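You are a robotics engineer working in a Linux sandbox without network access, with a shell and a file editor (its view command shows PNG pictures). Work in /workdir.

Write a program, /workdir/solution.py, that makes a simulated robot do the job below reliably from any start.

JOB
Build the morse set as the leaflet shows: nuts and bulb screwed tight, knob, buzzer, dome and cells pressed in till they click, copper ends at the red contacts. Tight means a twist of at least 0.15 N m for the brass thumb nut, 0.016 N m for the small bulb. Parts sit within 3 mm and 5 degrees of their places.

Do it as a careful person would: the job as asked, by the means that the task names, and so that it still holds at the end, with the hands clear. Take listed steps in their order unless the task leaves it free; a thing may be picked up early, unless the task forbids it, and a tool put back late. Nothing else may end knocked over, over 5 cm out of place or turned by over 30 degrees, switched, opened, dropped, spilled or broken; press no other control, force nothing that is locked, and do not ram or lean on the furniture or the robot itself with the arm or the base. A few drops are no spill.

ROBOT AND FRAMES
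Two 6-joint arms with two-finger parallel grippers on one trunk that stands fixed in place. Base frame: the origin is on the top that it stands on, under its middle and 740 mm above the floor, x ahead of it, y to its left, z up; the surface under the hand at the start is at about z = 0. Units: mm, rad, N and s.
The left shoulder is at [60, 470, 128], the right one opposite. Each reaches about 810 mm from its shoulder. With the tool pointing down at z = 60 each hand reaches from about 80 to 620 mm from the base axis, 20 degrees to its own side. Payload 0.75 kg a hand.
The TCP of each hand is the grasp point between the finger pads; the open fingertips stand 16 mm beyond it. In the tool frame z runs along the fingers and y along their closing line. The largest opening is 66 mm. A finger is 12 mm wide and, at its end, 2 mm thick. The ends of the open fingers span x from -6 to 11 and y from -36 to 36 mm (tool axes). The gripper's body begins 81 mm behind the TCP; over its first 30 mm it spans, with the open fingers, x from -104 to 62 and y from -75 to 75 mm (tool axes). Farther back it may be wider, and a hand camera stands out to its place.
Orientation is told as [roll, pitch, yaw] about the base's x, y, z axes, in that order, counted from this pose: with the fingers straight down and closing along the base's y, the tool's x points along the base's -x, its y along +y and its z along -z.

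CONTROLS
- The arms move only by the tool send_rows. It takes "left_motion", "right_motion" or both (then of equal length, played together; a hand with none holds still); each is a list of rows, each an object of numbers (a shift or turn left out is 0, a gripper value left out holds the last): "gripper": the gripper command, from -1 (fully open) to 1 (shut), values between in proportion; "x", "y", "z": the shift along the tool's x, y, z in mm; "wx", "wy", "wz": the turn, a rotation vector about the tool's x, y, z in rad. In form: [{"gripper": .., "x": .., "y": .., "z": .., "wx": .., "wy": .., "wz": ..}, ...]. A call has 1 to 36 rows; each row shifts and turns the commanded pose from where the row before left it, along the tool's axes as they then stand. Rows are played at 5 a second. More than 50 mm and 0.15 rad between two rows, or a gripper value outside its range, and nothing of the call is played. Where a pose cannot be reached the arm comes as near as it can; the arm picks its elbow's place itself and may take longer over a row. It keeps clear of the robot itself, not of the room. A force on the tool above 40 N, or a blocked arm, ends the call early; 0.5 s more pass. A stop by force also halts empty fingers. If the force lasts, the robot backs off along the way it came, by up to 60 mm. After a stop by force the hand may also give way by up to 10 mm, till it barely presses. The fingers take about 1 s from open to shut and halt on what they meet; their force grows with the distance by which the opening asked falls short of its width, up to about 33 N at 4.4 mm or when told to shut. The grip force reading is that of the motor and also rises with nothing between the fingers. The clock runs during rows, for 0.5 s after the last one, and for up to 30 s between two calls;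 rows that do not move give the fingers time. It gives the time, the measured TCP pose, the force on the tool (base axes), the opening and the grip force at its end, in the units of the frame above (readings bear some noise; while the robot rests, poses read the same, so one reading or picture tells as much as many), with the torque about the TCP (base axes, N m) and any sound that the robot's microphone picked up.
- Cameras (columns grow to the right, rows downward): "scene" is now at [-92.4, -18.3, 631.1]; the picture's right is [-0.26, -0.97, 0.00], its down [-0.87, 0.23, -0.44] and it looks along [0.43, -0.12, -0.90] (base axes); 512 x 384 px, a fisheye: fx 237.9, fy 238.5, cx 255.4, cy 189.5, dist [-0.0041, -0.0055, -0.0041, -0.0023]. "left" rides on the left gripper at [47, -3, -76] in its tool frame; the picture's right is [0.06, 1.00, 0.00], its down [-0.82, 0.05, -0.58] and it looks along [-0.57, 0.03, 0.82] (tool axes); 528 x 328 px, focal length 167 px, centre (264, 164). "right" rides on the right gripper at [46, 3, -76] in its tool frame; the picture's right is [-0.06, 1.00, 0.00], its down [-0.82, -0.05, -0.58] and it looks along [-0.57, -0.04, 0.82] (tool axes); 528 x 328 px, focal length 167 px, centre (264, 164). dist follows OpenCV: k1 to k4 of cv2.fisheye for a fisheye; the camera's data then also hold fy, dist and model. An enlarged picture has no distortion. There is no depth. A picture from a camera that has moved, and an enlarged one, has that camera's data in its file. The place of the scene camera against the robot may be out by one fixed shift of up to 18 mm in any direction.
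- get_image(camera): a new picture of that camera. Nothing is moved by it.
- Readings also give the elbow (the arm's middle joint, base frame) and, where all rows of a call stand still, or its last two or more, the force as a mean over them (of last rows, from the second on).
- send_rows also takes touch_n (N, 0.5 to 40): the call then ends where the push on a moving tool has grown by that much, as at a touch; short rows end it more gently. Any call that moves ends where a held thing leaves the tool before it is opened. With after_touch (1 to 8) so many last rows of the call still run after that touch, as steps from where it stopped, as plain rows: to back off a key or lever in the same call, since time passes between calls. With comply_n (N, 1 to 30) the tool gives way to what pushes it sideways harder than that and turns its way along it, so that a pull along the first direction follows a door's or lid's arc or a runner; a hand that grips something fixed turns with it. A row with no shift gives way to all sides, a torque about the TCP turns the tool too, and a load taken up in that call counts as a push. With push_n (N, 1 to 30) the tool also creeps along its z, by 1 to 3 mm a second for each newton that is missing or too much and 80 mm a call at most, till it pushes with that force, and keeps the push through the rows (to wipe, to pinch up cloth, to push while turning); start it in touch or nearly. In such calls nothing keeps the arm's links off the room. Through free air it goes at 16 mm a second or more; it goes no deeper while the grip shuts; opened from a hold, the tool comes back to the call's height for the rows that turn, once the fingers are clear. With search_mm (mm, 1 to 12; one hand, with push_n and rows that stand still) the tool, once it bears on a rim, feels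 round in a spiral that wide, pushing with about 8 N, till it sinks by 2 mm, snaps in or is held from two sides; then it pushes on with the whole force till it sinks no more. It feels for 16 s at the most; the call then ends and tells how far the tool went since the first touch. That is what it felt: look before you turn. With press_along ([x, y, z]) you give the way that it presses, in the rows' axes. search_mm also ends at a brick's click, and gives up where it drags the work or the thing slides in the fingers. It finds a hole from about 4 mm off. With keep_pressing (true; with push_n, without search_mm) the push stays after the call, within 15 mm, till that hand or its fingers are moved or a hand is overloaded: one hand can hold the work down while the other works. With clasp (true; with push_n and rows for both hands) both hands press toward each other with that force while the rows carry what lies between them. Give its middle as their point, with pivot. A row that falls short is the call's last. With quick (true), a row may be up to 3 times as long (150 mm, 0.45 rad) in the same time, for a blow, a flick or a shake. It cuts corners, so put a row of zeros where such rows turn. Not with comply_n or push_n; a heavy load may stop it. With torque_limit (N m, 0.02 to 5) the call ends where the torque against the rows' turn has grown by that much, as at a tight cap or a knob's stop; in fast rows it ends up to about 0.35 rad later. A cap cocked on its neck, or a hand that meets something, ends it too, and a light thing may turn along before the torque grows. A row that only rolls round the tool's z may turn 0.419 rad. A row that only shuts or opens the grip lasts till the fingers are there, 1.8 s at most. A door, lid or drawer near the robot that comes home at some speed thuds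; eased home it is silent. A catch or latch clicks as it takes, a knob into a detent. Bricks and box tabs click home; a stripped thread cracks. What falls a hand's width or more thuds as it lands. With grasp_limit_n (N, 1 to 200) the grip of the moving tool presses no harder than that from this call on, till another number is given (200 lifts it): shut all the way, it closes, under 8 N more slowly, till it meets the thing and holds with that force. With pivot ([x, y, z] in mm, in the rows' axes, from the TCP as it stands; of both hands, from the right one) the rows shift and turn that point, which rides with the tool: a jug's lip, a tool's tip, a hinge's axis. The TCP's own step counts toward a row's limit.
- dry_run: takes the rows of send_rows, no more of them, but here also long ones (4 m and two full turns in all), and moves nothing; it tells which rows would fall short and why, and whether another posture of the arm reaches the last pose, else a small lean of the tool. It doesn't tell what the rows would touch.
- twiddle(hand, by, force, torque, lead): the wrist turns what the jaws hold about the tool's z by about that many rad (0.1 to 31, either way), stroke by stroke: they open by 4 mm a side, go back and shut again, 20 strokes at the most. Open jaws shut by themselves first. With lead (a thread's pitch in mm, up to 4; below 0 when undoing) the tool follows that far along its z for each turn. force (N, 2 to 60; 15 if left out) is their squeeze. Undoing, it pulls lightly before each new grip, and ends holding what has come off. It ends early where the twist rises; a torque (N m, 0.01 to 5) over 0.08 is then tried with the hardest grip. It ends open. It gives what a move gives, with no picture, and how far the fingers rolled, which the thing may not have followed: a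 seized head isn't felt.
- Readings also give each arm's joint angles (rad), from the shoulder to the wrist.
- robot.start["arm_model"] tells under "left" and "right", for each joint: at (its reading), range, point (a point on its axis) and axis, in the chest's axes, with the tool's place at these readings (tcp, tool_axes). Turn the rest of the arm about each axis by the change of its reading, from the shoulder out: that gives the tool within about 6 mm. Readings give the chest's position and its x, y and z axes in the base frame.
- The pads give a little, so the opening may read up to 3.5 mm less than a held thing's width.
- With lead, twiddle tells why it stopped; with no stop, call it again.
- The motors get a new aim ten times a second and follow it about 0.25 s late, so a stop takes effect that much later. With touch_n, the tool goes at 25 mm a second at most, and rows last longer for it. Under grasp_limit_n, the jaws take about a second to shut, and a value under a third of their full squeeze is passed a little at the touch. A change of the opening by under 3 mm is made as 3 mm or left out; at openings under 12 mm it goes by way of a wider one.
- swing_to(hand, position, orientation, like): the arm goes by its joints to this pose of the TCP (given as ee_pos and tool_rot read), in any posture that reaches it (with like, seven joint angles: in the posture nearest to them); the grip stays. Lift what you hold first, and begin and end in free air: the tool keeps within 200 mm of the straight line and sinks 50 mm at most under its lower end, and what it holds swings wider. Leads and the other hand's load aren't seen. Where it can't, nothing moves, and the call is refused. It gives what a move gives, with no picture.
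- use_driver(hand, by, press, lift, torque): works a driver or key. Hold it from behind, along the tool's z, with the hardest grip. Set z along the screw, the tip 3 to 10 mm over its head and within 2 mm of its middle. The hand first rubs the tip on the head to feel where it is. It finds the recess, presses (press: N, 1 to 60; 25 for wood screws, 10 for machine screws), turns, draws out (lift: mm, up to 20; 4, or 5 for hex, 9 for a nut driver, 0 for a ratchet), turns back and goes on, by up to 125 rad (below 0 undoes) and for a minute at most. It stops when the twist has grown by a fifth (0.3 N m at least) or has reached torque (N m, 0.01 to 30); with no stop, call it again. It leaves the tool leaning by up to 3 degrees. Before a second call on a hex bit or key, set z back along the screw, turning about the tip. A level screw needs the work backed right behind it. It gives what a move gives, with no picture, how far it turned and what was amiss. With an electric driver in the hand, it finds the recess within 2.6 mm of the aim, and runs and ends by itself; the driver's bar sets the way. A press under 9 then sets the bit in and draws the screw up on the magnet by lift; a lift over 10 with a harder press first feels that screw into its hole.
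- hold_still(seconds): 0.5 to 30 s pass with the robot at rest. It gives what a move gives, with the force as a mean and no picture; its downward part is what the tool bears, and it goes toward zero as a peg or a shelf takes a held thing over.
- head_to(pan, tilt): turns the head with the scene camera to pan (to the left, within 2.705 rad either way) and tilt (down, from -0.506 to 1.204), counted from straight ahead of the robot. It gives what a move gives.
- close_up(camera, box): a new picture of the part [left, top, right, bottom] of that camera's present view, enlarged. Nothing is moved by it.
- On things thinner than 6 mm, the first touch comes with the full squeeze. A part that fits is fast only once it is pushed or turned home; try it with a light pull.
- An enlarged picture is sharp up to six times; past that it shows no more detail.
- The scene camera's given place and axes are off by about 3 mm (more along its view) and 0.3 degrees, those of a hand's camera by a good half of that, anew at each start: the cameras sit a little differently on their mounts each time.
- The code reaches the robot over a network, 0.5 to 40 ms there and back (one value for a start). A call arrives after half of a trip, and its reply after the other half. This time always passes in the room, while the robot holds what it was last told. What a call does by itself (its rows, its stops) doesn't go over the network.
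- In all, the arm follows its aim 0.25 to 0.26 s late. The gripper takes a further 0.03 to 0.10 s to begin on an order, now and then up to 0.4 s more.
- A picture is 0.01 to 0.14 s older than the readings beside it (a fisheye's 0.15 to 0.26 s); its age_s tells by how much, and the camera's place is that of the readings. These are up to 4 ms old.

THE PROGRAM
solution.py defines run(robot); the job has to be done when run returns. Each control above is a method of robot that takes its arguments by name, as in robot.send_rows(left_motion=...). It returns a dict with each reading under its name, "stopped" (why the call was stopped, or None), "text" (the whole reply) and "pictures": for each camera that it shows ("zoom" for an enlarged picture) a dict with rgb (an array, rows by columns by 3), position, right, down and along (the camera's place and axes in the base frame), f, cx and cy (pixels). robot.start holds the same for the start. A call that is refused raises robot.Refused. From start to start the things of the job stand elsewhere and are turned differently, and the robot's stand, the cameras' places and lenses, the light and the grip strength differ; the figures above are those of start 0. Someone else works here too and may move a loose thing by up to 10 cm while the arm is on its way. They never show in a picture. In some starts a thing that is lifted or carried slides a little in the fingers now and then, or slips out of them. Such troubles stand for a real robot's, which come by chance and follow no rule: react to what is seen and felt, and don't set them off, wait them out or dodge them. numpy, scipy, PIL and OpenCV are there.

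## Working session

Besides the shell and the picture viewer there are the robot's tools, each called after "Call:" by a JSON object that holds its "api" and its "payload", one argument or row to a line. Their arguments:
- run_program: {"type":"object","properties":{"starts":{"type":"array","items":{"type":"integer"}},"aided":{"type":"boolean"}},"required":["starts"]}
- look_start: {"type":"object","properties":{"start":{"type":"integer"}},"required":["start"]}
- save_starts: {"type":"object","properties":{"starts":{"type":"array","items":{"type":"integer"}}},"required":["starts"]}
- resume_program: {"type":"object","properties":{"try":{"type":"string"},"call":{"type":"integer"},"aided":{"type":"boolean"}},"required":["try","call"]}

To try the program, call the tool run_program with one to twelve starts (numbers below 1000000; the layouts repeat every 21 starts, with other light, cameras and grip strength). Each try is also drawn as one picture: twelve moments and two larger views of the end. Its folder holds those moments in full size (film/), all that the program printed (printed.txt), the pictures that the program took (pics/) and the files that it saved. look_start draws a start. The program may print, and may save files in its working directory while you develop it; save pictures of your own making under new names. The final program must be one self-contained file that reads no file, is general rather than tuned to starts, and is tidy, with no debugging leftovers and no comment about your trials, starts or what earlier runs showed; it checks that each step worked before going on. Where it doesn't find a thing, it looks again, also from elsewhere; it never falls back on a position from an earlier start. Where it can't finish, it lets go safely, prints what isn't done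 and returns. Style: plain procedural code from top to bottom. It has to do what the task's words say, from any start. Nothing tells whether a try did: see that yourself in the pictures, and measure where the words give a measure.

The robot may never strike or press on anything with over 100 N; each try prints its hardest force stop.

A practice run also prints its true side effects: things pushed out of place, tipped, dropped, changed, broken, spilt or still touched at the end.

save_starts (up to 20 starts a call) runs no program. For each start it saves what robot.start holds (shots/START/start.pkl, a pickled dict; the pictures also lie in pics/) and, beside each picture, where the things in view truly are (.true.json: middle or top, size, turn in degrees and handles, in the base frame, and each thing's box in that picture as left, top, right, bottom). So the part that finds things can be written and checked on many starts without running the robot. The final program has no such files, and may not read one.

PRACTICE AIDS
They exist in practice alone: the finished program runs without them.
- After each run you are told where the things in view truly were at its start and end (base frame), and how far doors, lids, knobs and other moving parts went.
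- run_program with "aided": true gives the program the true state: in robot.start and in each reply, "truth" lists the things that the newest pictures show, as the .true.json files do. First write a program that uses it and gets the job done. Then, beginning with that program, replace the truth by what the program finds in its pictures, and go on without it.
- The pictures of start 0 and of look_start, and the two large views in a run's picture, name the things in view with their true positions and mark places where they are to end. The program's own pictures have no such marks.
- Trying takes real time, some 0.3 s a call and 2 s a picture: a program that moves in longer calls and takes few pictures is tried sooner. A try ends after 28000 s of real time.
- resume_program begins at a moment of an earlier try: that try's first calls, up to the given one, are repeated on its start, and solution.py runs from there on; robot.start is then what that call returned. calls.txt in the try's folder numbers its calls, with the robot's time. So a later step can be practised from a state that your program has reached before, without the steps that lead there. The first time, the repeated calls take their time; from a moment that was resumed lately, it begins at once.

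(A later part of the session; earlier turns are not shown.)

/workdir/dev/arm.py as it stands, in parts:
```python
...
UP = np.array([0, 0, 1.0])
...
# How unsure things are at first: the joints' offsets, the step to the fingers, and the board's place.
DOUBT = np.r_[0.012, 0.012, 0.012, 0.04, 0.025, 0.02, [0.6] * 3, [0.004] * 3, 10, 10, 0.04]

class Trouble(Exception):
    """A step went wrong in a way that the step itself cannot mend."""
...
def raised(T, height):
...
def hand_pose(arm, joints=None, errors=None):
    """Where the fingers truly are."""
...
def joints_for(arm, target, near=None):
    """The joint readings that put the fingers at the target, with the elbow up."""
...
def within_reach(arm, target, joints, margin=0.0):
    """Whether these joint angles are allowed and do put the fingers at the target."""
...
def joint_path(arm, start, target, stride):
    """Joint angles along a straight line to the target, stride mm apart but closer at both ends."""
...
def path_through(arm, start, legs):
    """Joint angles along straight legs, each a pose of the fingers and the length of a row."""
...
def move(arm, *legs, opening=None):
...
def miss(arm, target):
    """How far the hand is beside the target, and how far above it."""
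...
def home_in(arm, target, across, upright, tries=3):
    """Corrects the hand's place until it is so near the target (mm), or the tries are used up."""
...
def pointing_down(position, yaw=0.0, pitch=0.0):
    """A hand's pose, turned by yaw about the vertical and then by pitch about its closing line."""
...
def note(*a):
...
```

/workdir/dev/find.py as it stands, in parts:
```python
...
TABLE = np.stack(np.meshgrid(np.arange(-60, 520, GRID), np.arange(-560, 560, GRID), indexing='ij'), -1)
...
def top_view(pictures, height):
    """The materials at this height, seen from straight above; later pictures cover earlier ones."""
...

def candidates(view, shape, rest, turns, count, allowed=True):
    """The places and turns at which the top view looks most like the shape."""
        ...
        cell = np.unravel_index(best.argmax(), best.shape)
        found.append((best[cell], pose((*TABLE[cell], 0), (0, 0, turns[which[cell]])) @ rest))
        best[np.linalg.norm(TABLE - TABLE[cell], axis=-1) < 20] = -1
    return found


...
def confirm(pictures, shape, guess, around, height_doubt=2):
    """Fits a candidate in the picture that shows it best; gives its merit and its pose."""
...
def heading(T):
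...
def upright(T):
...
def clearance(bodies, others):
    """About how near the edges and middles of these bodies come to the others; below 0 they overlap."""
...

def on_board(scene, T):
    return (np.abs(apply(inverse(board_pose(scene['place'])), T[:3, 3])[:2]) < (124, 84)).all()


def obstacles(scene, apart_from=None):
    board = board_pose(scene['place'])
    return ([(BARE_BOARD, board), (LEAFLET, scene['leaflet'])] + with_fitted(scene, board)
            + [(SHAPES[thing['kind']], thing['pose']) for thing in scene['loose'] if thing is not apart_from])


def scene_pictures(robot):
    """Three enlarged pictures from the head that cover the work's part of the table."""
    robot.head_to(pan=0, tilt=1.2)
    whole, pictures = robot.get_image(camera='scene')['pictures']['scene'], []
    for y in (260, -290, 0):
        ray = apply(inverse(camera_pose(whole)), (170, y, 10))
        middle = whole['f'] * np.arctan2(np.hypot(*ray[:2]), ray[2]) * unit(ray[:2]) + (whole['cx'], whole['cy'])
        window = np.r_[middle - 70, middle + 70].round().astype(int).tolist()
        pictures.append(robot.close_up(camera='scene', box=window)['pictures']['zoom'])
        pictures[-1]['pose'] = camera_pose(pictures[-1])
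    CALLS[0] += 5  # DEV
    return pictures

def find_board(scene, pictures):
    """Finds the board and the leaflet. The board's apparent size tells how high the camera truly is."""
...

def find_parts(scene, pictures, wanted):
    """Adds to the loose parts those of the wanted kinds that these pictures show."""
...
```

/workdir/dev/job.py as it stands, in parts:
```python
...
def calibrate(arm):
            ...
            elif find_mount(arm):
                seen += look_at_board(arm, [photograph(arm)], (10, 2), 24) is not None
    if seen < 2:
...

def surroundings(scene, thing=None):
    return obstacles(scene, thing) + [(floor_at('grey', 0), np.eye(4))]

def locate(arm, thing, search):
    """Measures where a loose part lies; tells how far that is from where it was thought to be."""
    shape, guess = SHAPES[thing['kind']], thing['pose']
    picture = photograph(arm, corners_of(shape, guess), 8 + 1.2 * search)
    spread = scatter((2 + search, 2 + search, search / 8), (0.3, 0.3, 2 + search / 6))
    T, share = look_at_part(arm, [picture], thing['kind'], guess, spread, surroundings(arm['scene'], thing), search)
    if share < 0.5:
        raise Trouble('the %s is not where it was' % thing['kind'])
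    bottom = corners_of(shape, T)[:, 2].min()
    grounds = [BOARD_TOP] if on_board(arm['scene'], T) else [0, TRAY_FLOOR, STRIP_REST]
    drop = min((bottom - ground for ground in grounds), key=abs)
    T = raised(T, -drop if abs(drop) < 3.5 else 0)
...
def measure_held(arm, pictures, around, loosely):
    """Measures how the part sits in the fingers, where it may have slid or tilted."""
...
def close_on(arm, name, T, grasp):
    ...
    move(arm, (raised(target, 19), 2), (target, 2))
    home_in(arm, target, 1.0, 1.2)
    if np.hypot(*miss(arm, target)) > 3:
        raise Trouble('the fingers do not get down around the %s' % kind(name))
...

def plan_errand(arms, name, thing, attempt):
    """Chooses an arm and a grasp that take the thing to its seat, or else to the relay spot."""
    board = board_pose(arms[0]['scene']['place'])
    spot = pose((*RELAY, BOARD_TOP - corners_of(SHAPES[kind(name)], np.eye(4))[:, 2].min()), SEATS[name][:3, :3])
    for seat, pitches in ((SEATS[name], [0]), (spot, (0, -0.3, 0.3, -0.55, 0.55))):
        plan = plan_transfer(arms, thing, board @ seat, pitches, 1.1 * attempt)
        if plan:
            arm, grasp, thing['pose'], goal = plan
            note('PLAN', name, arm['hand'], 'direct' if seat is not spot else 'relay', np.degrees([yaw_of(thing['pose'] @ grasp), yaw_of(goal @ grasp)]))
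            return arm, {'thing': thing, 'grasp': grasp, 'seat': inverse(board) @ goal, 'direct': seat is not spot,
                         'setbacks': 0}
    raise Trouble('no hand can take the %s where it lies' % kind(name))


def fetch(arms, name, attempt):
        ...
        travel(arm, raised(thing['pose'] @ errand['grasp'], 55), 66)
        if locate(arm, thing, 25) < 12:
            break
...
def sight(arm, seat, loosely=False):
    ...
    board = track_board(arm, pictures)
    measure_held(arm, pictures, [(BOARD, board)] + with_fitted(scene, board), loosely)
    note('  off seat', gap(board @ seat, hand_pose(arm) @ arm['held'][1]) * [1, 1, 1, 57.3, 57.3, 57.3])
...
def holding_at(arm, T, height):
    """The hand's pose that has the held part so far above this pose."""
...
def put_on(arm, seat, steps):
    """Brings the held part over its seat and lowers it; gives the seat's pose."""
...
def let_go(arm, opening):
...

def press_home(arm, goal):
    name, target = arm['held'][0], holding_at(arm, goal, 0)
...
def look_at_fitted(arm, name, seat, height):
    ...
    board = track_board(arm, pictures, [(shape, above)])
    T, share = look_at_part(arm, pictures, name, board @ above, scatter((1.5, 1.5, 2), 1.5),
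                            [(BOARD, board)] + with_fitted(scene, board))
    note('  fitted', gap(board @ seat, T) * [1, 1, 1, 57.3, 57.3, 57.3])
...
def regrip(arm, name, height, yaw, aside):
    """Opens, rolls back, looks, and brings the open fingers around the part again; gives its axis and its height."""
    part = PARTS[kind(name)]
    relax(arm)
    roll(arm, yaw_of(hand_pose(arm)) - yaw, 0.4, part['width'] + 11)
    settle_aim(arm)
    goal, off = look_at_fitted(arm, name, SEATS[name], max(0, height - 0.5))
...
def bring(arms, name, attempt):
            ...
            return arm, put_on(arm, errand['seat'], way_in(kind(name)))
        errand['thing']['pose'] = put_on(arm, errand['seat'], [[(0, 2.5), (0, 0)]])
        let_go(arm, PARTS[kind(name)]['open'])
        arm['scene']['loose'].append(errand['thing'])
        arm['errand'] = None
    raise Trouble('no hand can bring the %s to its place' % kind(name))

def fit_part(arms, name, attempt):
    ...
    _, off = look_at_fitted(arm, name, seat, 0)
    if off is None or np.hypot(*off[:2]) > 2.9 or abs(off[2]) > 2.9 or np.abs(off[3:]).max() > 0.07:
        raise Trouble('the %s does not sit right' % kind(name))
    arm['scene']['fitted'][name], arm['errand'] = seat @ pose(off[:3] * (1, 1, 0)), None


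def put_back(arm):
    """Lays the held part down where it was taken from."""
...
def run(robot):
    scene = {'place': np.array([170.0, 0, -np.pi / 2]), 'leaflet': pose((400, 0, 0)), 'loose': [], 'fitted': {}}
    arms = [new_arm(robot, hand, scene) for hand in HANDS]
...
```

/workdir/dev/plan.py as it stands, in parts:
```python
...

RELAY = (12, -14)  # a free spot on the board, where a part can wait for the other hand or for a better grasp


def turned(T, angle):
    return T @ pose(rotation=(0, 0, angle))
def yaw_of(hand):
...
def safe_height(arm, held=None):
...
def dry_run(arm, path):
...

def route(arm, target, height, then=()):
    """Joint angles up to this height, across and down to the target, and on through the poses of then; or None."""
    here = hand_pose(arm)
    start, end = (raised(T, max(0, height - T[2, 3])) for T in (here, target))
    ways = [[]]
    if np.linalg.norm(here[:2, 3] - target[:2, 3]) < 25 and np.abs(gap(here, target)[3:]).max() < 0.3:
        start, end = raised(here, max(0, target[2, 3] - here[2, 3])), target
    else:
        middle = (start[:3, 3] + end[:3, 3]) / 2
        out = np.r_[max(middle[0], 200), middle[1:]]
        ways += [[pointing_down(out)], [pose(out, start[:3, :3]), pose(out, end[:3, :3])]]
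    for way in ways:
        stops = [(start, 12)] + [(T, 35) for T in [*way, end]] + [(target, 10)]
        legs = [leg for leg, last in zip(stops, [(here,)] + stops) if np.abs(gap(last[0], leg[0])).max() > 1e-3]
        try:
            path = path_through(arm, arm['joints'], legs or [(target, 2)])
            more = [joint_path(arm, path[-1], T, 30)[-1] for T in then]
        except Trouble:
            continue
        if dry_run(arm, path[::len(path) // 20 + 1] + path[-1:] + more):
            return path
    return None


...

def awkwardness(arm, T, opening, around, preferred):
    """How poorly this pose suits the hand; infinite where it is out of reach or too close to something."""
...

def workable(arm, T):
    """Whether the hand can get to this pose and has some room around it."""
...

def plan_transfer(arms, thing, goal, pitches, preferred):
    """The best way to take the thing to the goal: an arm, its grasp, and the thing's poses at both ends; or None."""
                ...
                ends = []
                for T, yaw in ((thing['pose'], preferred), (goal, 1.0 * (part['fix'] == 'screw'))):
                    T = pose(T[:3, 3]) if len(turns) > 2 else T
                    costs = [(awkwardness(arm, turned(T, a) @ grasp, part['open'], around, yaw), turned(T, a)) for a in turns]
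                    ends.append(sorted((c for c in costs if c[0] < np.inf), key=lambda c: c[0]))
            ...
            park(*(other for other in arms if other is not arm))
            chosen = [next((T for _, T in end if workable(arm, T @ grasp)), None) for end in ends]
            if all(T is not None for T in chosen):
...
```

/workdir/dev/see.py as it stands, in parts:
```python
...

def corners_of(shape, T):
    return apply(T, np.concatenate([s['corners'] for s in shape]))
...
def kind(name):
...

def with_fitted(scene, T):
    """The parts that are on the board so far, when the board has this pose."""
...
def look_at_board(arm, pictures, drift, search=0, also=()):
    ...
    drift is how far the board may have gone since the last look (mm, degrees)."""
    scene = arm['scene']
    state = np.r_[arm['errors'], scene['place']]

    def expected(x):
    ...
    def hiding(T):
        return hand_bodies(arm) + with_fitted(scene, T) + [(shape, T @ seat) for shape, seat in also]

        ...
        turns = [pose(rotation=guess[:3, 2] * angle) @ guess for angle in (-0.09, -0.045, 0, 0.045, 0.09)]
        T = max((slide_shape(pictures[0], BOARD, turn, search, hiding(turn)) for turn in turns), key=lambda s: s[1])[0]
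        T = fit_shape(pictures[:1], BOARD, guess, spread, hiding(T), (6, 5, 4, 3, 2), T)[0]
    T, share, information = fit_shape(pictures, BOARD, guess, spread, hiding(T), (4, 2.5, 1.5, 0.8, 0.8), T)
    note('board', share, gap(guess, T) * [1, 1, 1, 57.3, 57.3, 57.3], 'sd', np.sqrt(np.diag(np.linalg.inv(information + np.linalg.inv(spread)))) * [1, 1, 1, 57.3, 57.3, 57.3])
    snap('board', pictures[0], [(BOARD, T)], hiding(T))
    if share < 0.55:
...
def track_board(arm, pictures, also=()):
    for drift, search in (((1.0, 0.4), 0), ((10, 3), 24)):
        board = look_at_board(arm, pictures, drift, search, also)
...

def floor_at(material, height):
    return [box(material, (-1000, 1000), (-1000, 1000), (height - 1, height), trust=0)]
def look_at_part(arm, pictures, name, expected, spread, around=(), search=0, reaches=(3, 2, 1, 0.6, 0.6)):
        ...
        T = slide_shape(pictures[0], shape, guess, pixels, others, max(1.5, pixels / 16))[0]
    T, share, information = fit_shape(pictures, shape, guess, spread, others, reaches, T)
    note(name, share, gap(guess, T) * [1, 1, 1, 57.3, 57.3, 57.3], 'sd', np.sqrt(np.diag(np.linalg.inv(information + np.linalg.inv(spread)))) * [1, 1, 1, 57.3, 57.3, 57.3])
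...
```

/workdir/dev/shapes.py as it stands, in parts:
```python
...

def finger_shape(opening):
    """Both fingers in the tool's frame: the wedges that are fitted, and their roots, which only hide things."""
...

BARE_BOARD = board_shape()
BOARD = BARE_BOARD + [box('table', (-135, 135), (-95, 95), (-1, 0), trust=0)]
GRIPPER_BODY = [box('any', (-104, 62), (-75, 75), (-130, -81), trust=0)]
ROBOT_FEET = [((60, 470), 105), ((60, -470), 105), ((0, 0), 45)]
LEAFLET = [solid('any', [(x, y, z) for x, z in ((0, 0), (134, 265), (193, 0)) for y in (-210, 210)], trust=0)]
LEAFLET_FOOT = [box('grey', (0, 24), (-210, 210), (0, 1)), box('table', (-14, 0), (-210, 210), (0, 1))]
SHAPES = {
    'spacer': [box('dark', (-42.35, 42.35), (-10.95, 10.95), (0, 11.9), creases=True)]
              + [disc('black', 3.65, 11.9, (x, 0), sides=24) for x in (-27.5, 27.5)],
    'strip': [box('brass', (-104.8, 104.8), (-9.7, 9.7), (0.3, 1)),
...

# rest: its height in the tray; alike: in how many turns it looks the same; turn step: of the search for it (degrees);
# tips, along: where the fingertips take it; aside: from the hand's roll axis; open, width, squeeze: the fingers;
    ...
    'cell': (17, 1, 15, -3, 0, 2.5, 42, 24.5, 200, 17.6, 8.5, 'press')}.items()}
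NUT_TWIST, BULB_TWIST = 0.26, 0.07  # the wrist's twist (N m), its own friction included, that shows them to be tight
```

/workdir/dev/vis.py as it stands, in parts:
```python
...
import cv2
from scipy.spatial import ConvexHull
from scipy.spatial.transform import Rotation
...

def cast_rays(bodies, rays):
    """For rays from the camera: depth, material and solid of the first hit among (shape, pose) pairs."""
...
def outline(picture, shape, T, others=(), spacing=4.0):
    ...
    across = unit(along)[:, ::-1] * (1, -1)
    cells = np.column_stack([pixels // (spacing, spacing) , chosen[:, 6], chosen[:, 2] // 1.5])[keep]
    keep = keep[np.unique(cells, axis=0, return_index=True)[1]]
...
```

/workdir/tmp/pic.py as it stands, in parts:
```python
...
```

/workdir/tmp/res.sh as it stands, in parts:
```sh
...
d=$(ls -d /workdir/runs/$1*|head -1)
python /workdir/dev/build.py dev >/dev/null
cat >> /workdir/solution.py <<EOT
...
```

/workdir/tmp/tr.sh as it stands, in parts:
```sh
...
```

View /workdir/tmp/a.png

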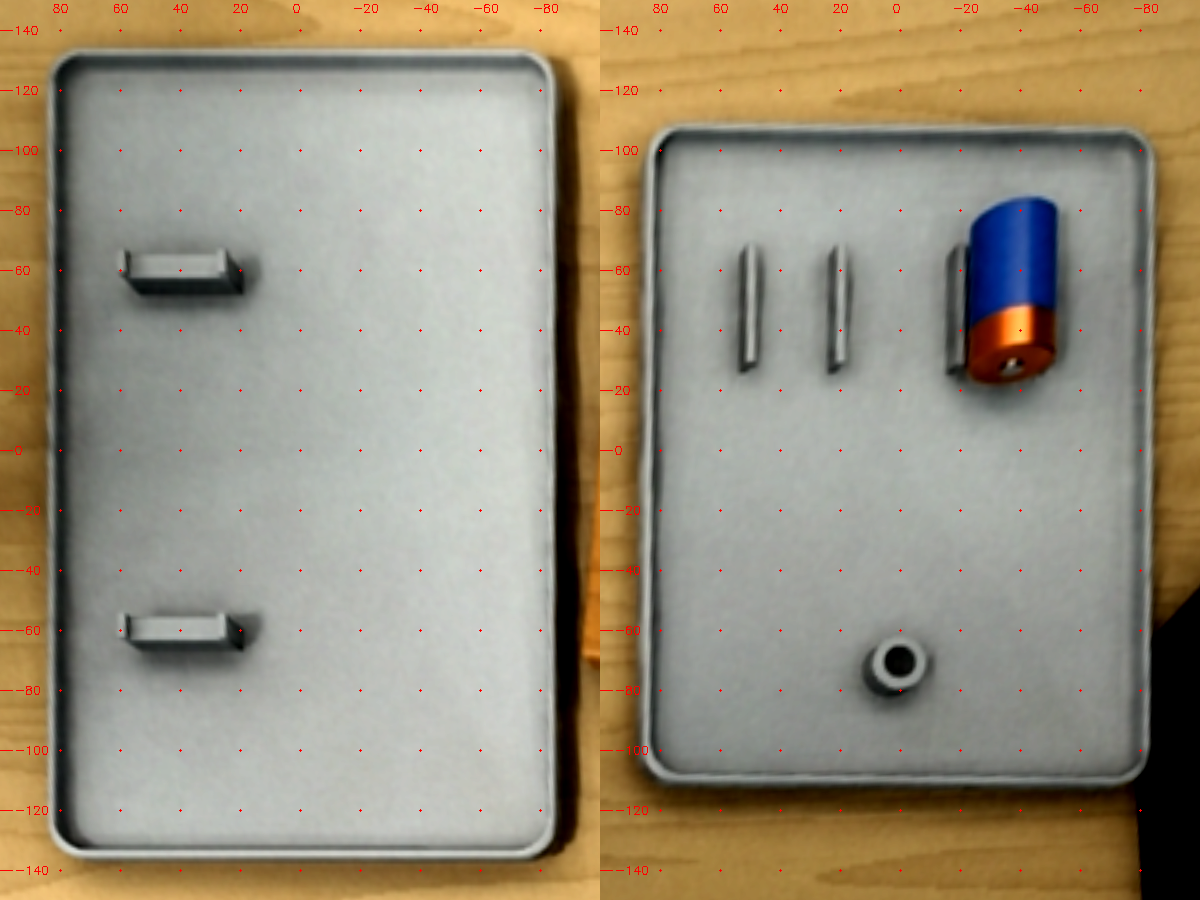

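```bash
cd /workdir; cp -r dev /tmp/dev_044; cat > tmp/ed.py <<'E'
def sub(f,a,b,n=1):
    f='/workdir/dev/'+f+'.py'; s=open(f).read(); assert a in s,(f,a); open(f,'w').write(s.replace(a,b,n))
def fn(f,name,new):
    """replace a whole top-level function (new may be '' or hold several)"""
    import re
    f='/workdir/dev/'+f+'.py'; s=open(f).read()
    m=re.search(r'^def %s\(.*?(?=^\S|\Z)'%name,s,flags=re.M|re.S); assert m,name
    open(f,'w').write((s[:m.start()]+(new.strip('\n')+'\n\n\n' if new else '')+s[m.end():]).rstrip('\n')+'\n')
E
python - <<'E'
import sys; sys.path.insert(0,'tmp')
from ed import *
sub('vis','def cast_rays(','''def placed(shape, T, trust):
    """The shape at this pose, as a piece of a larger shape."""
    return [solid(MATERIALS[s['material']], apply(T, s['corners']), trust * s['trust'], s['sharp'].any()) for s in shape]


def corners_of(shape, T):
    return apply(T, np.concatenate([s['corners'] for s in shape]))


def middle_of(shape, T):
    corners = corners_of(shape, np.eye(4))
    return apply(T, (corners.min(0) + corners.max(0)) / 2)


def cast_rays(''')
fn('see','corners_of','')
sub('vis','pixels // (spacing, spacing) ,','pixels // spacing,')
sub('vis','from scipy.spatial import ConvexHull','from scipy.optimize import linprog\nfrom scipy.spatial import ConvexHull')
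sub('shapes','def finger_shape(','''def tray_shape(x, y):
    shape = [box('grey', (-x, x), (-y, y), (0, TRAY_FLOOR))]
    for side in (-1, 1):
        shape += [box('grey', (-x, x), (side * y, side * (y - 3)), (TRAY_FLOOR, 13)),
                  box('grey', (side * x, side * (x - 3)), (-y, y), (TRAY_FLOOR, 13))]
    return shape


def finger_shape(''')
sub('shapes','''BARE_BOARD = board_shape()
BOARD = BARE_BOARD + [box('table', (-135, 135), (-95, 95), (-1, 0), trust=0)]
''','''BOARD = board_shape()
UNDER_BOARD = [box('table', (-135, 135), (-95, 95), (-1, 0), trust=0)]
TABLE_TOP = [box('table', (-1000, 1000), (-1000, 1000), (-50, 0), trust=0)]
KEY_TRAY = tray_shape(134, 84) + [box('grey', (x - 4, x + 4), ys, (TRAY_FLOOR, top), trust=0) for x in (-60, 60)
                                  for ys, top in (((22, 25), 19), ((25, 55), STRIP_REST), ((55, 58), 19))]
LAMP_TRAY = (tray_shape(109, 84) + [box('grey', (30, 70), (y - 1.5, y + 1.5), (TRAY_FLOOR, 11), trust=0) for y in (-50, -20, 20, 50)]
             + [lathe('grey', [(1.6, TRAY_FLOOR), (1.6, 13)], (7.6 * np.cos(a) - 70, 7.6 * np.sin(a)), 6, trust=0)
                for a in np.arange(10) * np.pi / 5])
''')
s=open('dev/shapes.py').read()
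i=s.index('# rest: its height in the tray'); j=s.index('NUT_TWIST,')
s=s[:i]+'''# alike: in how many turns it looks the same; turn step: of the search for it (degrees);
# tips, along: where the fingertips take it; aside: from the hand's roll axis; open, width, squeeze: the fingers;
# entry, stop: how far above its seat it first meets the board, and where it comes to bear; fix: what makes it fast;
# yaw: how the hand is best turned over the seat.
COLUMNS = ('alike', 'turn step', 'tips', 'along', 'aside', 'open', 'width', 'squeeze', 'entry', 'stop', 'fix', 'yaw')
PARTS = {sort: dict(zip(COLUMNS, values)) for sort, values in {
    'spacer': (2, 10, 3, 0, 3.5, 44, 20.8, 200, 19.7, 0, None, 0),
    'strip': (1, 3, -7, -6, 3.5, 40, 18.9, 200, 7.7, 0, None, 0),
    'nut': (12, 360, 6.5, 0, 1.5, 40, 24.1, 200, 6.7, 5.5, 'screw', 1),
    'knob': (12, 360, 12.5, 0, 3, 46, 28.5, 200, 9, 2, 'press', -1),
    'buzzer': (12, 360, 9, 0, 3, 46, 28.5, 200, 6, 1.5, 'press', 0),
    'bulb': (12, 360, 18, 0, 1.5, 30, 12.2, 13, 8.5, 5.5, 'screw', 1),
    'dome': (12, 360, 18, 0, 3, 46, 28.2, 200, 30, 2, 'press', 0),
    'cell': (1, 15, -2.5, 0, 2.5, 42, 24.5, 200, 17.6, 8.5, 'press', 0)}.items()}
'''+s[j:]
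open('dev/shapes.py','w').write(s)
sub('arm',"DOUBT = np.r_[0.012, 0.012, 0.012, 0.04, 0.025, 0.02, [0.6] * 3, [0.004] * 3, 10, 10, 0.04]","DOUBT = np.r_[0.015, 0.012, 0.012, 0.04, 0.025, 0.02, [0.6] * 3, [0.004] * 3, 2, 2, 0.01]")

fn('see','with_fitted','''def assembly(scene, apart_from=None):
    """The board with the parts that are on it so far."""
    return BOARD + [s for name, shape in scene['fitted'].items() if name != apart_from for s in shape]''')
sub('see',"    scene = arm['scene']\n    state =","    scene = arm['scene']\n    shape = assembly(scene) + UNDER_BOARD\n    state =")
sub('see',"hand_bodies(arm) + with_fitted(scene, T) + [(shape, T @ seat) for shape, seat in also]","hand_bodies(arm) + [(part, T @ seat) for part, seat in also]")
s=open('dev/see.py').read().replace("pictures[0], BOARD, turn","pictures[0], shape, turn").replace("pictures[:1], BOARD,","pictures[:1], shape,").replace("fit_shape(pictures, BOARD,","fit_shape(pictures, shape,").replace("[(BOARD, T)], hiding","[(shape, T)], hiding"); open('dev/see.py','w').write(s)
sub('see',"(((1.0, 0.4), 0), ((10, 3), 24))","(((1.0, 0.4), 0), ((10, 3), 24), ((25, 5), 60))") if False else None
sub('see',"for drift, search in (((1.0, 0.4), 0), ((10, 3), 24)):","for drift, search in (((1.0, 0.4), 0), ((10, 3), 24), ((25, 5), 54)):")
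fn('see','floor_at','')

fn('find','on_board','')
fn('find','obstacles','''def obstacles(scene, apart_from=None):
    return ([(TABLE_TOP, np.eye(4)), (assembly(scene), board_pose(scene['place'])), (LEAFLET, scene['leaflet'])]
            + scene['trays'] + [(SHAPES[thing['kind']], thing['pose']) for thing in scene['loose'] if thing is not apart_from])


def settled(shape, T, around, tilt=0.0):
    """The shape's pose once it has sunk onto what is under it, in the lowest place nearby, tilting this far at most."""
    points, middle = apply(T, np.concatenate([s['points'][::4] for s in shape])), middle_of(shape, T)
    shifts = 2.0 * np.array([(x, y) for x in range(-2, 3) for y in range(-2, 3) if abs(x) + abs(y) < 3])
    flat = (points[:, :2] - middle[:2] + shifts[:, None]).reshape(-1, 2)
    above = pose((-middle[0], -middle[1], -1e5))
    depth = cast_rays([(body, above @ U) for body, U in around], np.column_stack([flat / 1e5, -np.ones(len(flat))]))[0]
    levers = np.column_stack([np.ones(len(points)), points[:, :2] - middle[:2]])
    sinkings = [linprog((1, 0, 0), -levers, points[:, 2] - ground, bounds=[(None, None)] + [(-tilt, tilt)] * 2).x
                if tilt else np.r_[(ground - points[:, 2]).max(), 0, 0] for ground in (1e5 - depth).reshape(len(shifts), -1)]
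    rise, slope_x, slope_y = min(sinkings, key=lambda sinking: sinking[0])
    return pose(middle + rise * UP, (slope_y, -slope_x, 0)) @ pose(-middle) @ T''')
fn('find','find_board','''def free_table(scene):
    """The cells of the top view where things can lie."""
    behind = apply(inverse(scene['leaflet']), np.concatenate([TABLE, 0 * TABLE[..., :1]], -1))
    allowed = (behind[..., 0] < 0) | (np.abs(behind[..., 1]) > 260)
    for middle, radius in ROBOT_FEET:
        allowed &= np.linalg.norm(TABLE - middle, axis=-1) > radius
    return allowed


def find_board(scene, pictures):
    """Finds the board, the leaflet and the trays. The board's apparent size tells how high the camera truly is."""
    shape, table = assembly(scene), [(TABLE_TOP, np.eye(4))]
    guesses = candidates(top_view(pictures, BOARD_TOP), shape, np.eye(4), np.radians(np.arange(0, 360, 5)), 4)
    merit, board = max((confirm(pictures, shape, T, [], 12) for T in guesses + [board_pose(scene['place'])]), key=lambda f: f[0])
    note('scene board', merit, board[:3, 3], np.degrees(heading(board)))
    if merit < 0.4:
        return False
    for picture in pictures:
        picture['pose'] = raised(picture['pose'], -board[2, 3])
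    scene['place'], scene['trays'] = np.r_[board[:2, 3], heading(board)], []
    scene['leaflet'] = candidates(top_view(pictures, 0), LEAFLET_FOOT, np.eye(4), np.radians(np.arange(-40, 41, 2)), 1)[0]
    view, allowed = top_view(pictures, 9), free_table(scene)
    for tray in (KEY_TRAY, LAMP_TRAY):
        guess = candidates(view, tray, np.eye(4), np.radians(np.arange(-45, 46, 3)), 1, allowed)[0]
        merit, T = confirm(pictures, tray, guess, table, 0.5)
        note('scene tray', merit, T[:3, 3], np.degrees(heading(T)))
        if merit > 0.3:
            scene['trays'].append((tray, board_pose((*T[:2, 3], heading(T)))))
            allowed &= np.linalg.norm(TABLE - T[:2, 3], axis=-1) > 150
    return True''')
sub('find',"found.append((best[cell], pose((*TABLE[cell], 0), (0, 0, turns[which[cell]])) @ rest))","found.append(pose((*TABLE[cell], 0), (0, 0, turns[which[cell]])) @ rest)")
fn('find','find_parts','''def grounded(sort, T, eye, around):
    """Moves a part along the line of sight until it rests on what is under it."""
    for _ in range(2):
        middle, rest = middle_of(SHAPES[sort], T), settled(SHAPES[sort], T, around, 0.2 * (sort in ('spacer', 'strip')))
        rise = middle_of(SHAPES[sort], rest)[2] - middle[2]
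        T = pose(np.r_[(middle - eye)[:2] * rise / (middle - eye)[2], 0]) @ rest
    return T


def find_parts(scene, pictures, wanted):
    """Adds to the loose parts those of the wanted kinds that these pictures show."""
    around, allowed, found, wanted = obstacles(scene), free_table(scene), [], list(wanted)
    eye = pictures[-1]['pose'][:3, 3]
    for sort in dict.fromkeys(wanted):
        shape = SHAPES[sort]
        rest = pose((STRIP_REST if sort == 'strip' else TRAY_FLOOR - corners_of(shape, np.eye(4))[:, 2].min()) * UP)
        heights = corners_of(shape, rest)[:, 2]
        view = top_view(pictures, 0.7 * heights.max() + 0.3 * heights.min())
        turns = np.radians(np.arange(0, 360, PARTS[sort]['turn step']))
        for guess in candidates(view, shape, rest, turns, 12 if len(turns) == 1 else 5, allowed):
            for flip in (0, np.pi)[:1 + (PARTS[sort]['alike'] == 1)]:
                merit, T = confirm(pictures, shape, grounded(sort, guess @ pose(rotation=(0, 0, flip)), eye, around), around)
                found.append((merit, grounded(sort, upright(T), eye, around) if merit > 0.4 else T, sort))
    for merit, T, sort in sorted(found, key=lambda f: -f[0]):
        if merit > 0.4 and sort in wanted and clearance([(SHAPES[sort], T)], around) > -3:
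            note('scene', sort, merit, T[:3, 3], np.degrees(Rotation.from_matrix(T[:3, :3]).as_euler('xyz')))
            scene['loose'].append({'kind': sort, 'pose': T})
            around.append((SHAPES[sort], T))
            wanted.remove(sort)''')
E
cat > tmp/f4.py <<'E'
import sys,time,os,glob; sys.path[:0]=['/workdir/dev','/workdir/tmp']; os.chdir('/workdir/tmp')
from job import *
from pic import pic
import find
find.note=lambda *a: print(*[np.round(x,1).tolist() if isinstance(x,np.ndarray) else round(x,2) if isinstance(x,float) else x for x in a[0:]],end=' | ')
for s in sys.argv[1:]:
    run=glob.glob('/workdir/runs/'+s)[0]
    Z=[pic(run,n) for n in (13,14,15)]
    for z in Z: z['pose']=camera_pose(z)
    scene={'place':np.array([170.0,0,-np.pi/2]),'leaflet':pose((400,0,0)),'loose':[],'fitted':{},'trays':[]}; t0=time.time()
    find_board(scene,Z); t1=time.time(); find_parts(scene,Z,map(kind,SEATS)); print('%.1f %.1f'%(t1-t0,time.time()-t1));print()
E
python tmp/f4.py 044_start{2,9,11} | sed 's/scene //g; s/, /,/g; s/\[-*0.0,-*0.0,/[/g'
```

```text
board 0.87 [158.5,-9.8,9.2] -89.15 | tray 0.6 [162.0,225.1,-0.7] 0.82 | tray 0.73 [176.4,-269.0,-0.2] -1.93 | spacer 0.96 [230.5,190.5,4.0] [0.9] | buzzer 0.89 [152.7,-227.9,4.0] [0.2] | knob 0.88 [59.8,187.4,4.0] [0.3] | dome 0.77 [149.5,-307.7,4.0] [-0.3] | cell 0.75 [225.0,-305.1,16.9] [177.8] | cell 0.74 [226.7,-235.0,16.9] [-1.7] | strip 0.71 [161.7,264.4,15.7] [0.8] | bulb 0.69 [105.8,-265.9,4.0] [0.2] | nut 0.62 [104.4,187.7,4.0] [-0.4] | nut 0.61 [150.8,188.6,4.0] [0.2] | 5.4 7.7
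Traceback (most recent call last):
  File "/workdir/tmp/f4.py", line 8, in <module>
    Z=[pic(run,n) for n in (13,14,15)]
       ~~~^^^^^^^
  File "/workdir/tmp/pic.py", line 4, in pic
    f=glob.glob(d+'/pics/%03d_*.png'%n)[0]
      ~~~~~~~~~~~~~~~~~~~~~~~~~~~~~~~~~^^^
IndexError: list index out of range
```

```bash
cd /workdir; sed -i 's|Z=\[pic(run,n) for n in (13,14,15)\]|Z=[pic(run,int(f.split("/")[-1][:3])) for f in sorted(glob.glob(run+"/pics/*zoom.png"))[:3]]|' tmp/f4.py
python - <<'E'
import sys; sys.path.insert(0,'tmp')
from ed import *
fn('plan','route','''def route(arm, target, height, then=()):
    """Joint angles up to this height, across and down to the target, and on through the poses of then; or None."""
    here = hand_pose(arm)
    start, end = (raised(T, max(0, height - T[2, 3])) for T in (here, target))
    if np.linalg.norm(here[:2, 3] - target[:2, 3]) < 25 and np.abs(gap(here, target)[3:]).max() < 0.3:
        ways = [[(raised(here, max(0, target[2, 3] - here[2, 3])), 12)]]
    else:
        middle = (start[:3, 3] + end[:3, 3]) / 2
        out = np.r_[max(middle[0], 200), middle[1:]]
        ways = [[(start, 12)] + [(T, 35) for T in [*way, end]]
                for way in ([], [pointing_down(out)], [pose(out, start[:3, :3]), pose(out, end[:3, :3])])]
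        ways.append([(raised(here, 12), 6), (pointing_down(out, yaw_of(here)), 20), (end, 35)])
    for way in ways:
        stops = way + [(target, 10)]
        legs = [leg for leg, last in zip(stops, [(here,)] + stops) if np.abs(gap(last[0], leg[0])).max() > 1e-3]
        try:
            path = path_through(arm, arm['joints'], legs or [(target, 2)])
            more = [joint_path(arm, path[-1], T, 30)[-1] for T in then]
        except Trouble:
            continue
        if dry_run(arm, path[::len(path) // 20 + 1] + path[-1:] + more):
            return path
    return None''')
fn('plan','awkwardness','''def awkwardness(arm, T, opening, around, preferred, ease):
    """How poorly this pose suits the hand; infinite where it is out of reach or too close to something."""
    poses = T, raised(T, max(0, safe_height(arm) + 12 - T[2, 3]))
    joints = [joints_for(arm, U) for U in poses]
    if joints[0][2] < ease['elbow'] or not all(within_reach(arm, U, q, 0.05) for U, q in zip(poses, joints)):
        return np.inf
    room = clearance([(finger_shape(opening) + GRIPPER_BODY, T)], around)
    yaw = np.angle(np.exp(1j * (yaw_of(T) - preferred)))
    return np.inf if room < 1 else abs(yaw) + 0.4 * max(0, 7 - room) + 3 * max(0, 0.9 - joints[0][2])''')
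fn('plan','workable','''def workable(arm, T, margin):
    """Whether the hand can get to this pose, with this much room around it."""
    around = [pose(margin * np.array(way)) @ T for way in ((1, 0, -0.5), (0, 1, -0.5), (-1, 0, -0.5), (0, -1, -0.5))]
    return route(arm, raised(T, 30), safe_height(arm) + 12, around) is not None''')
sub('plan',"def plan_transfer(arms, thing, goal, pitches, preferred):","def plan_transfer(arms, thing, goal, pitches, preferred, ease):")
sub('plan',"(goal, 1.0 * (part['fix'] == 'screw'))","(goal, part['yaw'])")
sub('plan',"part['open'], around, yaw), turned","part['open'], around, yaw, ease), turned")
sub('plan',"if workable(arm, T @ grasp))","if workable(arm, T @ grasp, ease['margin']))")
sub('plan',"for a better grasp\n","for a better grasp\n# The least bend of the elbow (rad) and the least room from the robot's own body (mm), in three grades of ease.\nEASY, FAIR, TIGHT = {'elbow': 0.85, 'margin': 18}, {'elbow': 0.8, 'margin': 6}, {'elbow': 0, 'margin': 2}\n")

fn('job','surroundings','')
fn('job','locate','''def locate(arm, thing, search):
    """Measures where a loose part lies; tells how far that is from where it was thought to be."""
    shape, guess = SHAPES[thing['kind']], thing['pose']
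    picture = photograph(arm, corners_of(shape, guess), 8 + 1.2 * search)
    spread = scatter((2 + search, 2 + search, 0.5), (0.3, 0.3, 2 + search / 6))
    T, share = look_at_part(arm, [picture], thing['kind'], guess, spread, obstacles(arm['scene'], thing), search)
    if share < 0.5:
        raise Trouble('the %s is not where it was' % thing['kind'])
    step = gap(guess, T) * (1, 1, 0, 0, 0, PARTS[thing['kind']]['alike'] <= 2)
    thing['pose'] = nudged(guess, step)
    return np.linalg.norm(step[:2])''')
sub('job',"""    if np.hypot(*miss(arm, target)) > 3:""","""    if np.hypot(*miss(arm, target)) > 3.6:""")
sub('job',"home_in(arm, target, 1.0, 1.2)","home_in(arm, target, 1.2, 1.2, 4)")
fn('job','plan_errand','''def plan_errand(arms, name, thing, attempt):
    """Chooses an arm and a grasp that take the thing to its seat, or else to the relay spot."""
    scene = arms[0]['scene']
    board, seat = board_pose(scene['place']), scene['seats'][name]
    spot = pose((*RELAY, BOARD_TOP - corners_of(SHAPES[kind(name)], np.eye(4))[:, 2].min()), seat[:3, :3])
    pitches = (0, -0.3, 0.3, -0.55, 0.55)
    choices = [(seat, [0], EASY), (seat, [0], FAIR), (spot, [0], FAIR), (seat, [0], TIGHT), (spot, pitches, TIGHT)]
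    for goal, pitches, ease in choices:
        plan = None if goal is spot and thing.get('relayed') else plan_transfer(arms, thing, board @ goal, pitches, 1.1 * attempt, ease)
        if plan:
            arm, grasp, thing['pose'], end = plan
            note('PLAN', name, arm['hand'], 'direct' if goal is seat else 'relay', ease['margin'], np.degrees([yaw_of(thing['pose'] @ grasp), yaw_of(end @ grasp)]))
            return arm, {'thing': thing, 'grasp': grasp, 'seat': inverse(board) @ end, 'direct': goal is seat, 'setbacks': 0}
    raise Trouble('no hand can take the %s where it lies' % kind(name))''')
sub('job',"if locate(arm, thing, 25) < 12:","if locate(arm, thing, 25) < 15:")
sub('job',"measure_held(arm, pictures, [(BOARD, board)] + with_fitted(scene, board), loosely)","measure_held(arm, pictures, [(assembly(scene), board)], loosely)")
sub('job',"""scatter((1.5, 1.5, 2), 1.5),
                            [(BOARD, board)] + with_fitted(scene, board))""","scatter((1.5, 1.5, 2), 1.5), [(assembly(scene), board)])")
sub('job',"""        errand['thing']['pose'] = put_on(arm, errand['seat'], [[(0, 2.5), (0, 0)]])
        let_go(arm, PARTS[kind(name)]['open'])
        arm['scene']['loose'].append(errand['thing'])
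        arm['errand'] = None
""","""        set_down(arm, board_pose(arm['scene']['place']) @ errand['seat'])
        errand['thing']['relayed'] = True
""")
fn('job','put_back','')
sub('job',"def press_home(",'''def set_down(arm, T):
    """Lays the held part down loosely at this pose."""
    thing = arm['errand']['thing']
    travel(arm, holding_at(arm, T, 16))
    move(arm, (holding_at(arm, T, 0), 2))
    let_go(arm, PARTS[thing['kind']]['open'])
    thing['pose'], arm['errand'] = T, None
    arm['scene']['loose'].append(thing)


def press_home(''')
sub('job',"                put_back(arm)","                set_down(arm, arm['errand']['thing']['pose'])")
sub('job',"""    if off is None or np.hypot(*off[:2]) > 2.9 or abs(off[2]) > 2.9 or np.abs(off[3:]).max() > 0.07:
        raise Trouble('the %s does not sit right' % kind(name))
    arm['scene']['fitted'][name], arm['errand'] = seat @ pose(off[:3] * (1, 1, 0)), None
""","""    if off is None or np.hypot(*off[:2]) > 2.9 or abs(off[2]) > 4.5 or np.abs(off[3:]).max() > 0.08:
        raise Trouble('the %s does not sit right' % kind(name))
    arm['scene']['fitted'][name], arm['errand'] = placed(SHAPES[kind(name)], seat, 0.4), None


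def measure_strip(arm):
    \"\"\"Measures how the nuts have clamped the strip, whose holes have some play; the knob's seat goes with it.\"\"\"
    scene, seat = arm['scene'], SEATS['strip']
    travel(arm, pointing_down(apply(board_pose(scene['place']), (5, 0, safe_height(arm)))), 66)
    pictures = [photograph(arm), photograph(arm, corners_of(SHAPES['strip'], board_pose(scene['place']) @ seat))]
    board = track_board(arm, pictures)
    about_studs = carried(inverse(SEATS['spacer']) @ seat)
    spread = about_studs @ scatter((0.6, 0.6, 0.3), (0.1, 0.2, 1.0)) @ about_studs.T
    T, share = look_at_part(arm, pictures, 'strip', board @ seat, spread, [(assembly(scene, 'strip'), board)])
    if share > 0.55:
        seat = nudged(seat, gap(board @ seat, T) * (1, 1, 0, 0, 0, 1))
        scene['fitted']['strip'] = placed(SHAPES['strip'], seat, 1.0)
        scene['seats']['knob'] = seat @ inverse(SEATS['strip']) @ SEATS['knob']
        note('KNOB SEAT', scene['seats']['knob'][:3, 3])
""")
sub('job',"""    part = PARTS[kind(name)]
    arm, goal = bring(""","""    part = PARTS[kind(name)]
    if name == 'knob' and not any(arm['errand'] for arm in arms):
        measure_strip(min(arms, key=lambda arm: np.linalg.norm(hand_pose(arm)[:2, 3] - arm['scene']['place'][:2])))
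    arm, goal = bring(""")
sub('job',"'loose': [], 'fitted': {}}","'trays': [], 'loose': [],\n             'fitted': {}, 'seats': dict(SEATS)}")
sub('job',"(10, 2), 24) is not None","(0.5, 0.2), 30) is not None")
E
grep -n "with_fitted\|BARE_BOARD\|floor_at\|on_board\|'rest'" dev/{see,find,plan,job}.py; python tmp/f4.py 044_start{9,11,7} | sed 's/scene //g; s/, /,/g; s/\[-*0.0,-*0.0,/[/g'
```

```text
board 0.89 [150.6,-50.5,15.4] -89.16 | tray 0.56 [166.1,229.5,-0.5] -0.41 | tray 0.74 [169.2,-288.8,0.1] 5.18 | spacer 0.94 [233.9,193.3,4.0] [-0.2] | buzzer 0.89 [141.3,-251.0,4.0] [0.2] | knob 0.85 [63.3,193.2,4.0] [-0.8] | dome 0.79 [147.8,-330.4,4.0] [-1.3] | bulb 0.76 [99.6,-294.1,4.0] [-0.8] | cell 0.69 [222.5,-318.7,16.9] [-175.4] | strip 0.69 [166.7,268.5,15.7] [-0.2] | cell 0.64 [215.6,-248.9,16.9] [4.5] | nut 0.58 [154.2,192.6,4.0] [0.4] | nut 0.58 [107.9,192.7,4.0] [-0.7] | 4.1 8.0

board 0.86 [167.0,-26.2,14.2] -86.1 | tray 0.66 [158.1,226.1,-0.3] -0.26 | tray 0.74 [163.3,-278.4,-0.4] -2.79 | spacer 0.95 [226.7,190.3,4.0] [-0.1] | buzzer 0.85 [140.4,-237.1,4.0] [-0.3] | knob 0.8 [55.5,189.9,4.0] [0.1] | cell 0.78 [211.0,-314.8,16.9] [176.6] | dome 0.76 [135.9,-316.6,4.0] [-0.7] | bulb 0.75 [93.1,-274.3,4.0] [-0.1] | cell 0.73 [213.8,-244.9,16.9] [-2.8] | strip 0.72 [158.6,265.5,15.7] [-0.2] | nut 0.54 [100.0,189.1,4.0] [-0.8] | nut 0.52 [146.2,189.0,4.0] [-0.2] | 4.5 9.2

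board 0.88 [183.7,-24.4,3.8] -84.16 | tray 0.52 [197.0,-289.9,-0.3] 2.98 | tray 0.47 [148.8,234.0,-0.3] 1.34 | buzzer 0.91 [140.5,-247.3,16.0] [-2.1] | knob 0.86 [71.7,195.8,4.0] [-0.4] | dome 0.78 [149.0,-331.7,4.0] [-0.0] | spacer 0.73 [238.5,201.8,8.7] [22.9,-0.3,-2.0] | cell 0.72 [224.0,-322.8,16.9] [-177.5] | strip 0.71 [176.9,280.1,8.0] [22.9,-0.2,-0.2] | cell 0.7 [219.7,-253.1,16.9] [2.1] | bulb 0.67 [102.1,-294.0,4.0] [-1.7] | nut 0.6 [116.4,196.5,4.0] [-0.8] | nut 0.54 [162.6,197.8,4.0] [0.9] | 4.4 7.7
```

```bash
cd /workdir; python - <<'E'
import sys; sys.path.insert(0,'tmp')
from ed import *
sub('find',"def candidates(view, shape, rest, turns, count, allowed=True):","def candidates(view, shape, rest, turns, count, allowed=True, apart=20):")
sub('find',"axis=-1) < 20] = -1","axis=-1) < apart] = -1")
sub('find',"""        guess = candidates(view, tray, np.eye(4), np.radians(np.arange(-45, 46, 3)), 1, allowed)[0]
        merit, T = confirm(pictures, tray, guess, table, 0.5)
""","""        guesses = candidates(view, tray, np.eye(4), np.radians(np.arange(-45, 46, 3)), 2, allowed, 150)
        merit, T = max((confirm(pictures, tray, T, table, 0.5) for T in guesses), key=lambda f: f[0])
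""")
fn('find','grounded','''def grounded(sort, T, eye, around):
    """Moves a part along the line of sight until it rests on what is under it."""
    shape, tilt = SHAPES[sort], 0.2 * (sort in ('spacer', 'strip'))
    middle = middle_of(shape, T)
    rise = middle_of(shape, settled(shape, T, around, tilt))[2] - middle[2]
    return settled(shape, pose((middle - eye) * rise / (middle - eye)[2]) @ T, around, tilt)''')
E
(python tmp/f4.py 044_start{2,3,5,6,7} & python tmp/f4.py 044_start{8,9,10,11,12} ; wait) | sed 's/scene //g; s/, /,/g; s/\[-*0.0,-*0.0,/[/g; s/\[[-0-9.]*,[-0-9.]*,\([-0-9.]*\)\] \[[-0-9.]*\]/z\1/g' | grep .
```

```text
board 0.85 [154.1,-35.8,6.4] -87.15 | tray 0.58 [162.8,231.4,-0.2] 0.15 | tray 0.74 [172.3,-271.4,-0.5] 0.03 | spacer 0.92 z4.0 | knob 0.84 z4.0 | buzzer 0.84 z4.0 | cell 0.76 z16.9 | dome 0.71 z4.0 | strip 0.71 z15.7 | cell 0.7 z16.9 | bulb 0.69 z4.0 | nut 0.55 z4.0 | nut 0.55 z4.0 | 5.8 10.1
board 0.89 [150.6,-50.5,15.4] -89.16 | tray 0.56 [166.1,229.5,-0.5] -0.41 | tray 0.74 [169.2,-288.8,0.1] 5.18 | spacer 0.94 z4.0 | buzzer 0.89 z4.0 | knob 0.85 z4.0 | dome 0.79 z4.0 | bulb 0.76 z4.0 | cell 0.69 z16.9 | strip 0.69 z15.7 | cell 0.64 z16.9 | nut 0.58 z4.0 | nut 0.58 z4.0 | 5.4 8.6
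board 0.87 [184.9,-25.1,14.2] -73.59 | tray 0.66 [178.7,237.9,-0.8] -1.27 | tray 0.7 [171.7,-297.2,-0.4] -1.07 | spacer 0.96 z4.0 | buzzer 0.9 z4.0 | knob 0.86 z4.0 | dome 0.76 z4.0 | cell 0.75 z16.9 | cell 0.72 z16.9 | strip 0.71 z15.7 | bulb 0.68 z4.0 | nut 0.59 z4.0 | nut 0.58 z4.0 | 4.9 9.3
board 0.86 [167.0,-26.2,14.2] -86.1 | tray 0.66 [158.1,226.1,-0.3] -0.26 | tray 0.74 [163.3,-278.4,-0.4] -2.79 | spacer 0.95 z4.0 | buzzer 0.85 z4.0 | knob 0.8 z4.0 | cell 0.78 z16.9 | dome 0.76 z4.0 | bulb 0.75 z4.0 | cell 0.73 z16.9 | strip 0.72 z15.7 | nut 0.54 z4.0 | nut 0.52 z4.0 | 4.3 8.4
board 0.86 [168.9,-1.5,15.0] -93.94 | tray 0.66 [163.2,231.5,-0.6] -0.22 | tray 0.71 [170.4,-283.0,-0.4] -3.41 | spacer 0.96 z4.0 | knob 0.92 z4.0 | buzzer 0.87 z4.0 | bulb 0.79 z4.0 | dome 0.79 z4.0 | cell 0.75 z16.9 | cell 0.71 z16.9 | strip 0.69 z15.7 | nut 0.61 z4.0 | nut 0.54 z4.0 | 4.2 8.5
board 0.87 [158.5,-9.8,9.2] -89.15 | tray 0.6 [162.0,225.1,-0.7] 0.82 | tray 0.73 [176.4,-269.0,-0.2] -1.93 | spacer 0.96 z4.0 | buzzer 0.89 z4.0 | knob 0.88 z4.0 | dome 0.77 z4.0 | cell 0.75 z16.9 | cell 0.74 z16.9 | strip 0.71 z15.7 | bulb 0.69 z4.0 | nut 0.62 z4.0 | nut 0.61 z4.0 | 5.3 9.7
board 0.88 [153.3,-13.4,7.7] -84.54 | tray 0.6 [161.7,232.4,-0.4] 1.11 | tray 0.73 [169.9,-299.2,-0.3] -5.09 | spacer 0.96 z4.0 | buzzer 0.89 z4.0 | knob 0.88 z4.0 | dome 0.8 z4.0 | bulb 0.76 z4.0 | cell 0.76 z16.9 | cell 0.73 z16.9 | strip 0.69 z15.7 | nut 0.62 z4.0 | nut 0.52 z4.0 | 4.8 9.8
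board 0.87 [176.0,-44.4,6.1] -84.36 | tray 0.65 [164.4,237.5,-0.2] 2.64 | tray 0.73 [169.3,-287.2,-0.4] -2.69 | spacer 0.96 z4.0 | buzzer 0.87 z4.0 | knob 0.83 z4.0 | strip 0.76 z15.7 | cell 0.75 z16.9 | dome 0.74 z4.0 | cell 0.69 z16.9 | bulb 0.66 z4.0 | nut 0.56 z4.0 | nut 0.52 z4.0 | 5.1 9.3
board 0.85 [183.3,-12.3,12.0] -82.87 | tray 0.66 [175.0,231.2,-0.4] -1.46 | tray 0.73 [174.8,-265.4,-0.2] -6.46 | spacer 0.97 z4.0 | buzzer 0.86 z4.0 | knob 0.83 z4.0 | cell 0.76 z16.9 | cell 0.7 z16.9 | bulb 0.66 z4.0 | strip 0.66 z15.7 | dome 0.64 z4.0 | nut 0.55 z4.0 | nut 0.48 z4.0 | 4.4 8.2
board 0.88 [183.7,-24.4,3.8] -84.16 | tray 0.61 [173.9,234.6,-0.3] 1.26 | tray 0.73 [172.2,-291.1,-0.2] 3.11 | spacer 0.96 z4.0 | buzzer 0.9 z4.0 | knob 0.86 z4.0 | dome 0.78 z4.0 | cell 0.72 z16.9 | bulb 0.71 z4.0 | cell 0.7 z16.9 | strip 0.69 z15.7 | nut 0.6 z4.0 | nut 0.54 z4.0 | 4.4 8.4
```

```bash
cd /workdir; python - <<'E'
import sys; sys.path.insert(0,'tmp')
from ed import *
sub('job',"measure_strip(min(arms, key=lambda arm: np.linalg.norm(hand_pose(arm)[:2, 3] - arm['scene']['place'][:2])))","measure_strip(arms, arms[0])")
sub('job',"def measure_strip(arm):","def measure_strip(arms, arm):")
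sub('job',"    scene, seat = arm['scene'], SEATS['strip']\n","    scene, seat = arm['scene'], SEATS['strip']\n    take_over(arms, arm)\n")
E
python dev/build.py dev; python -m pyflakes solution.py 2>/dev/null | head
```

```text
1615 lines
```

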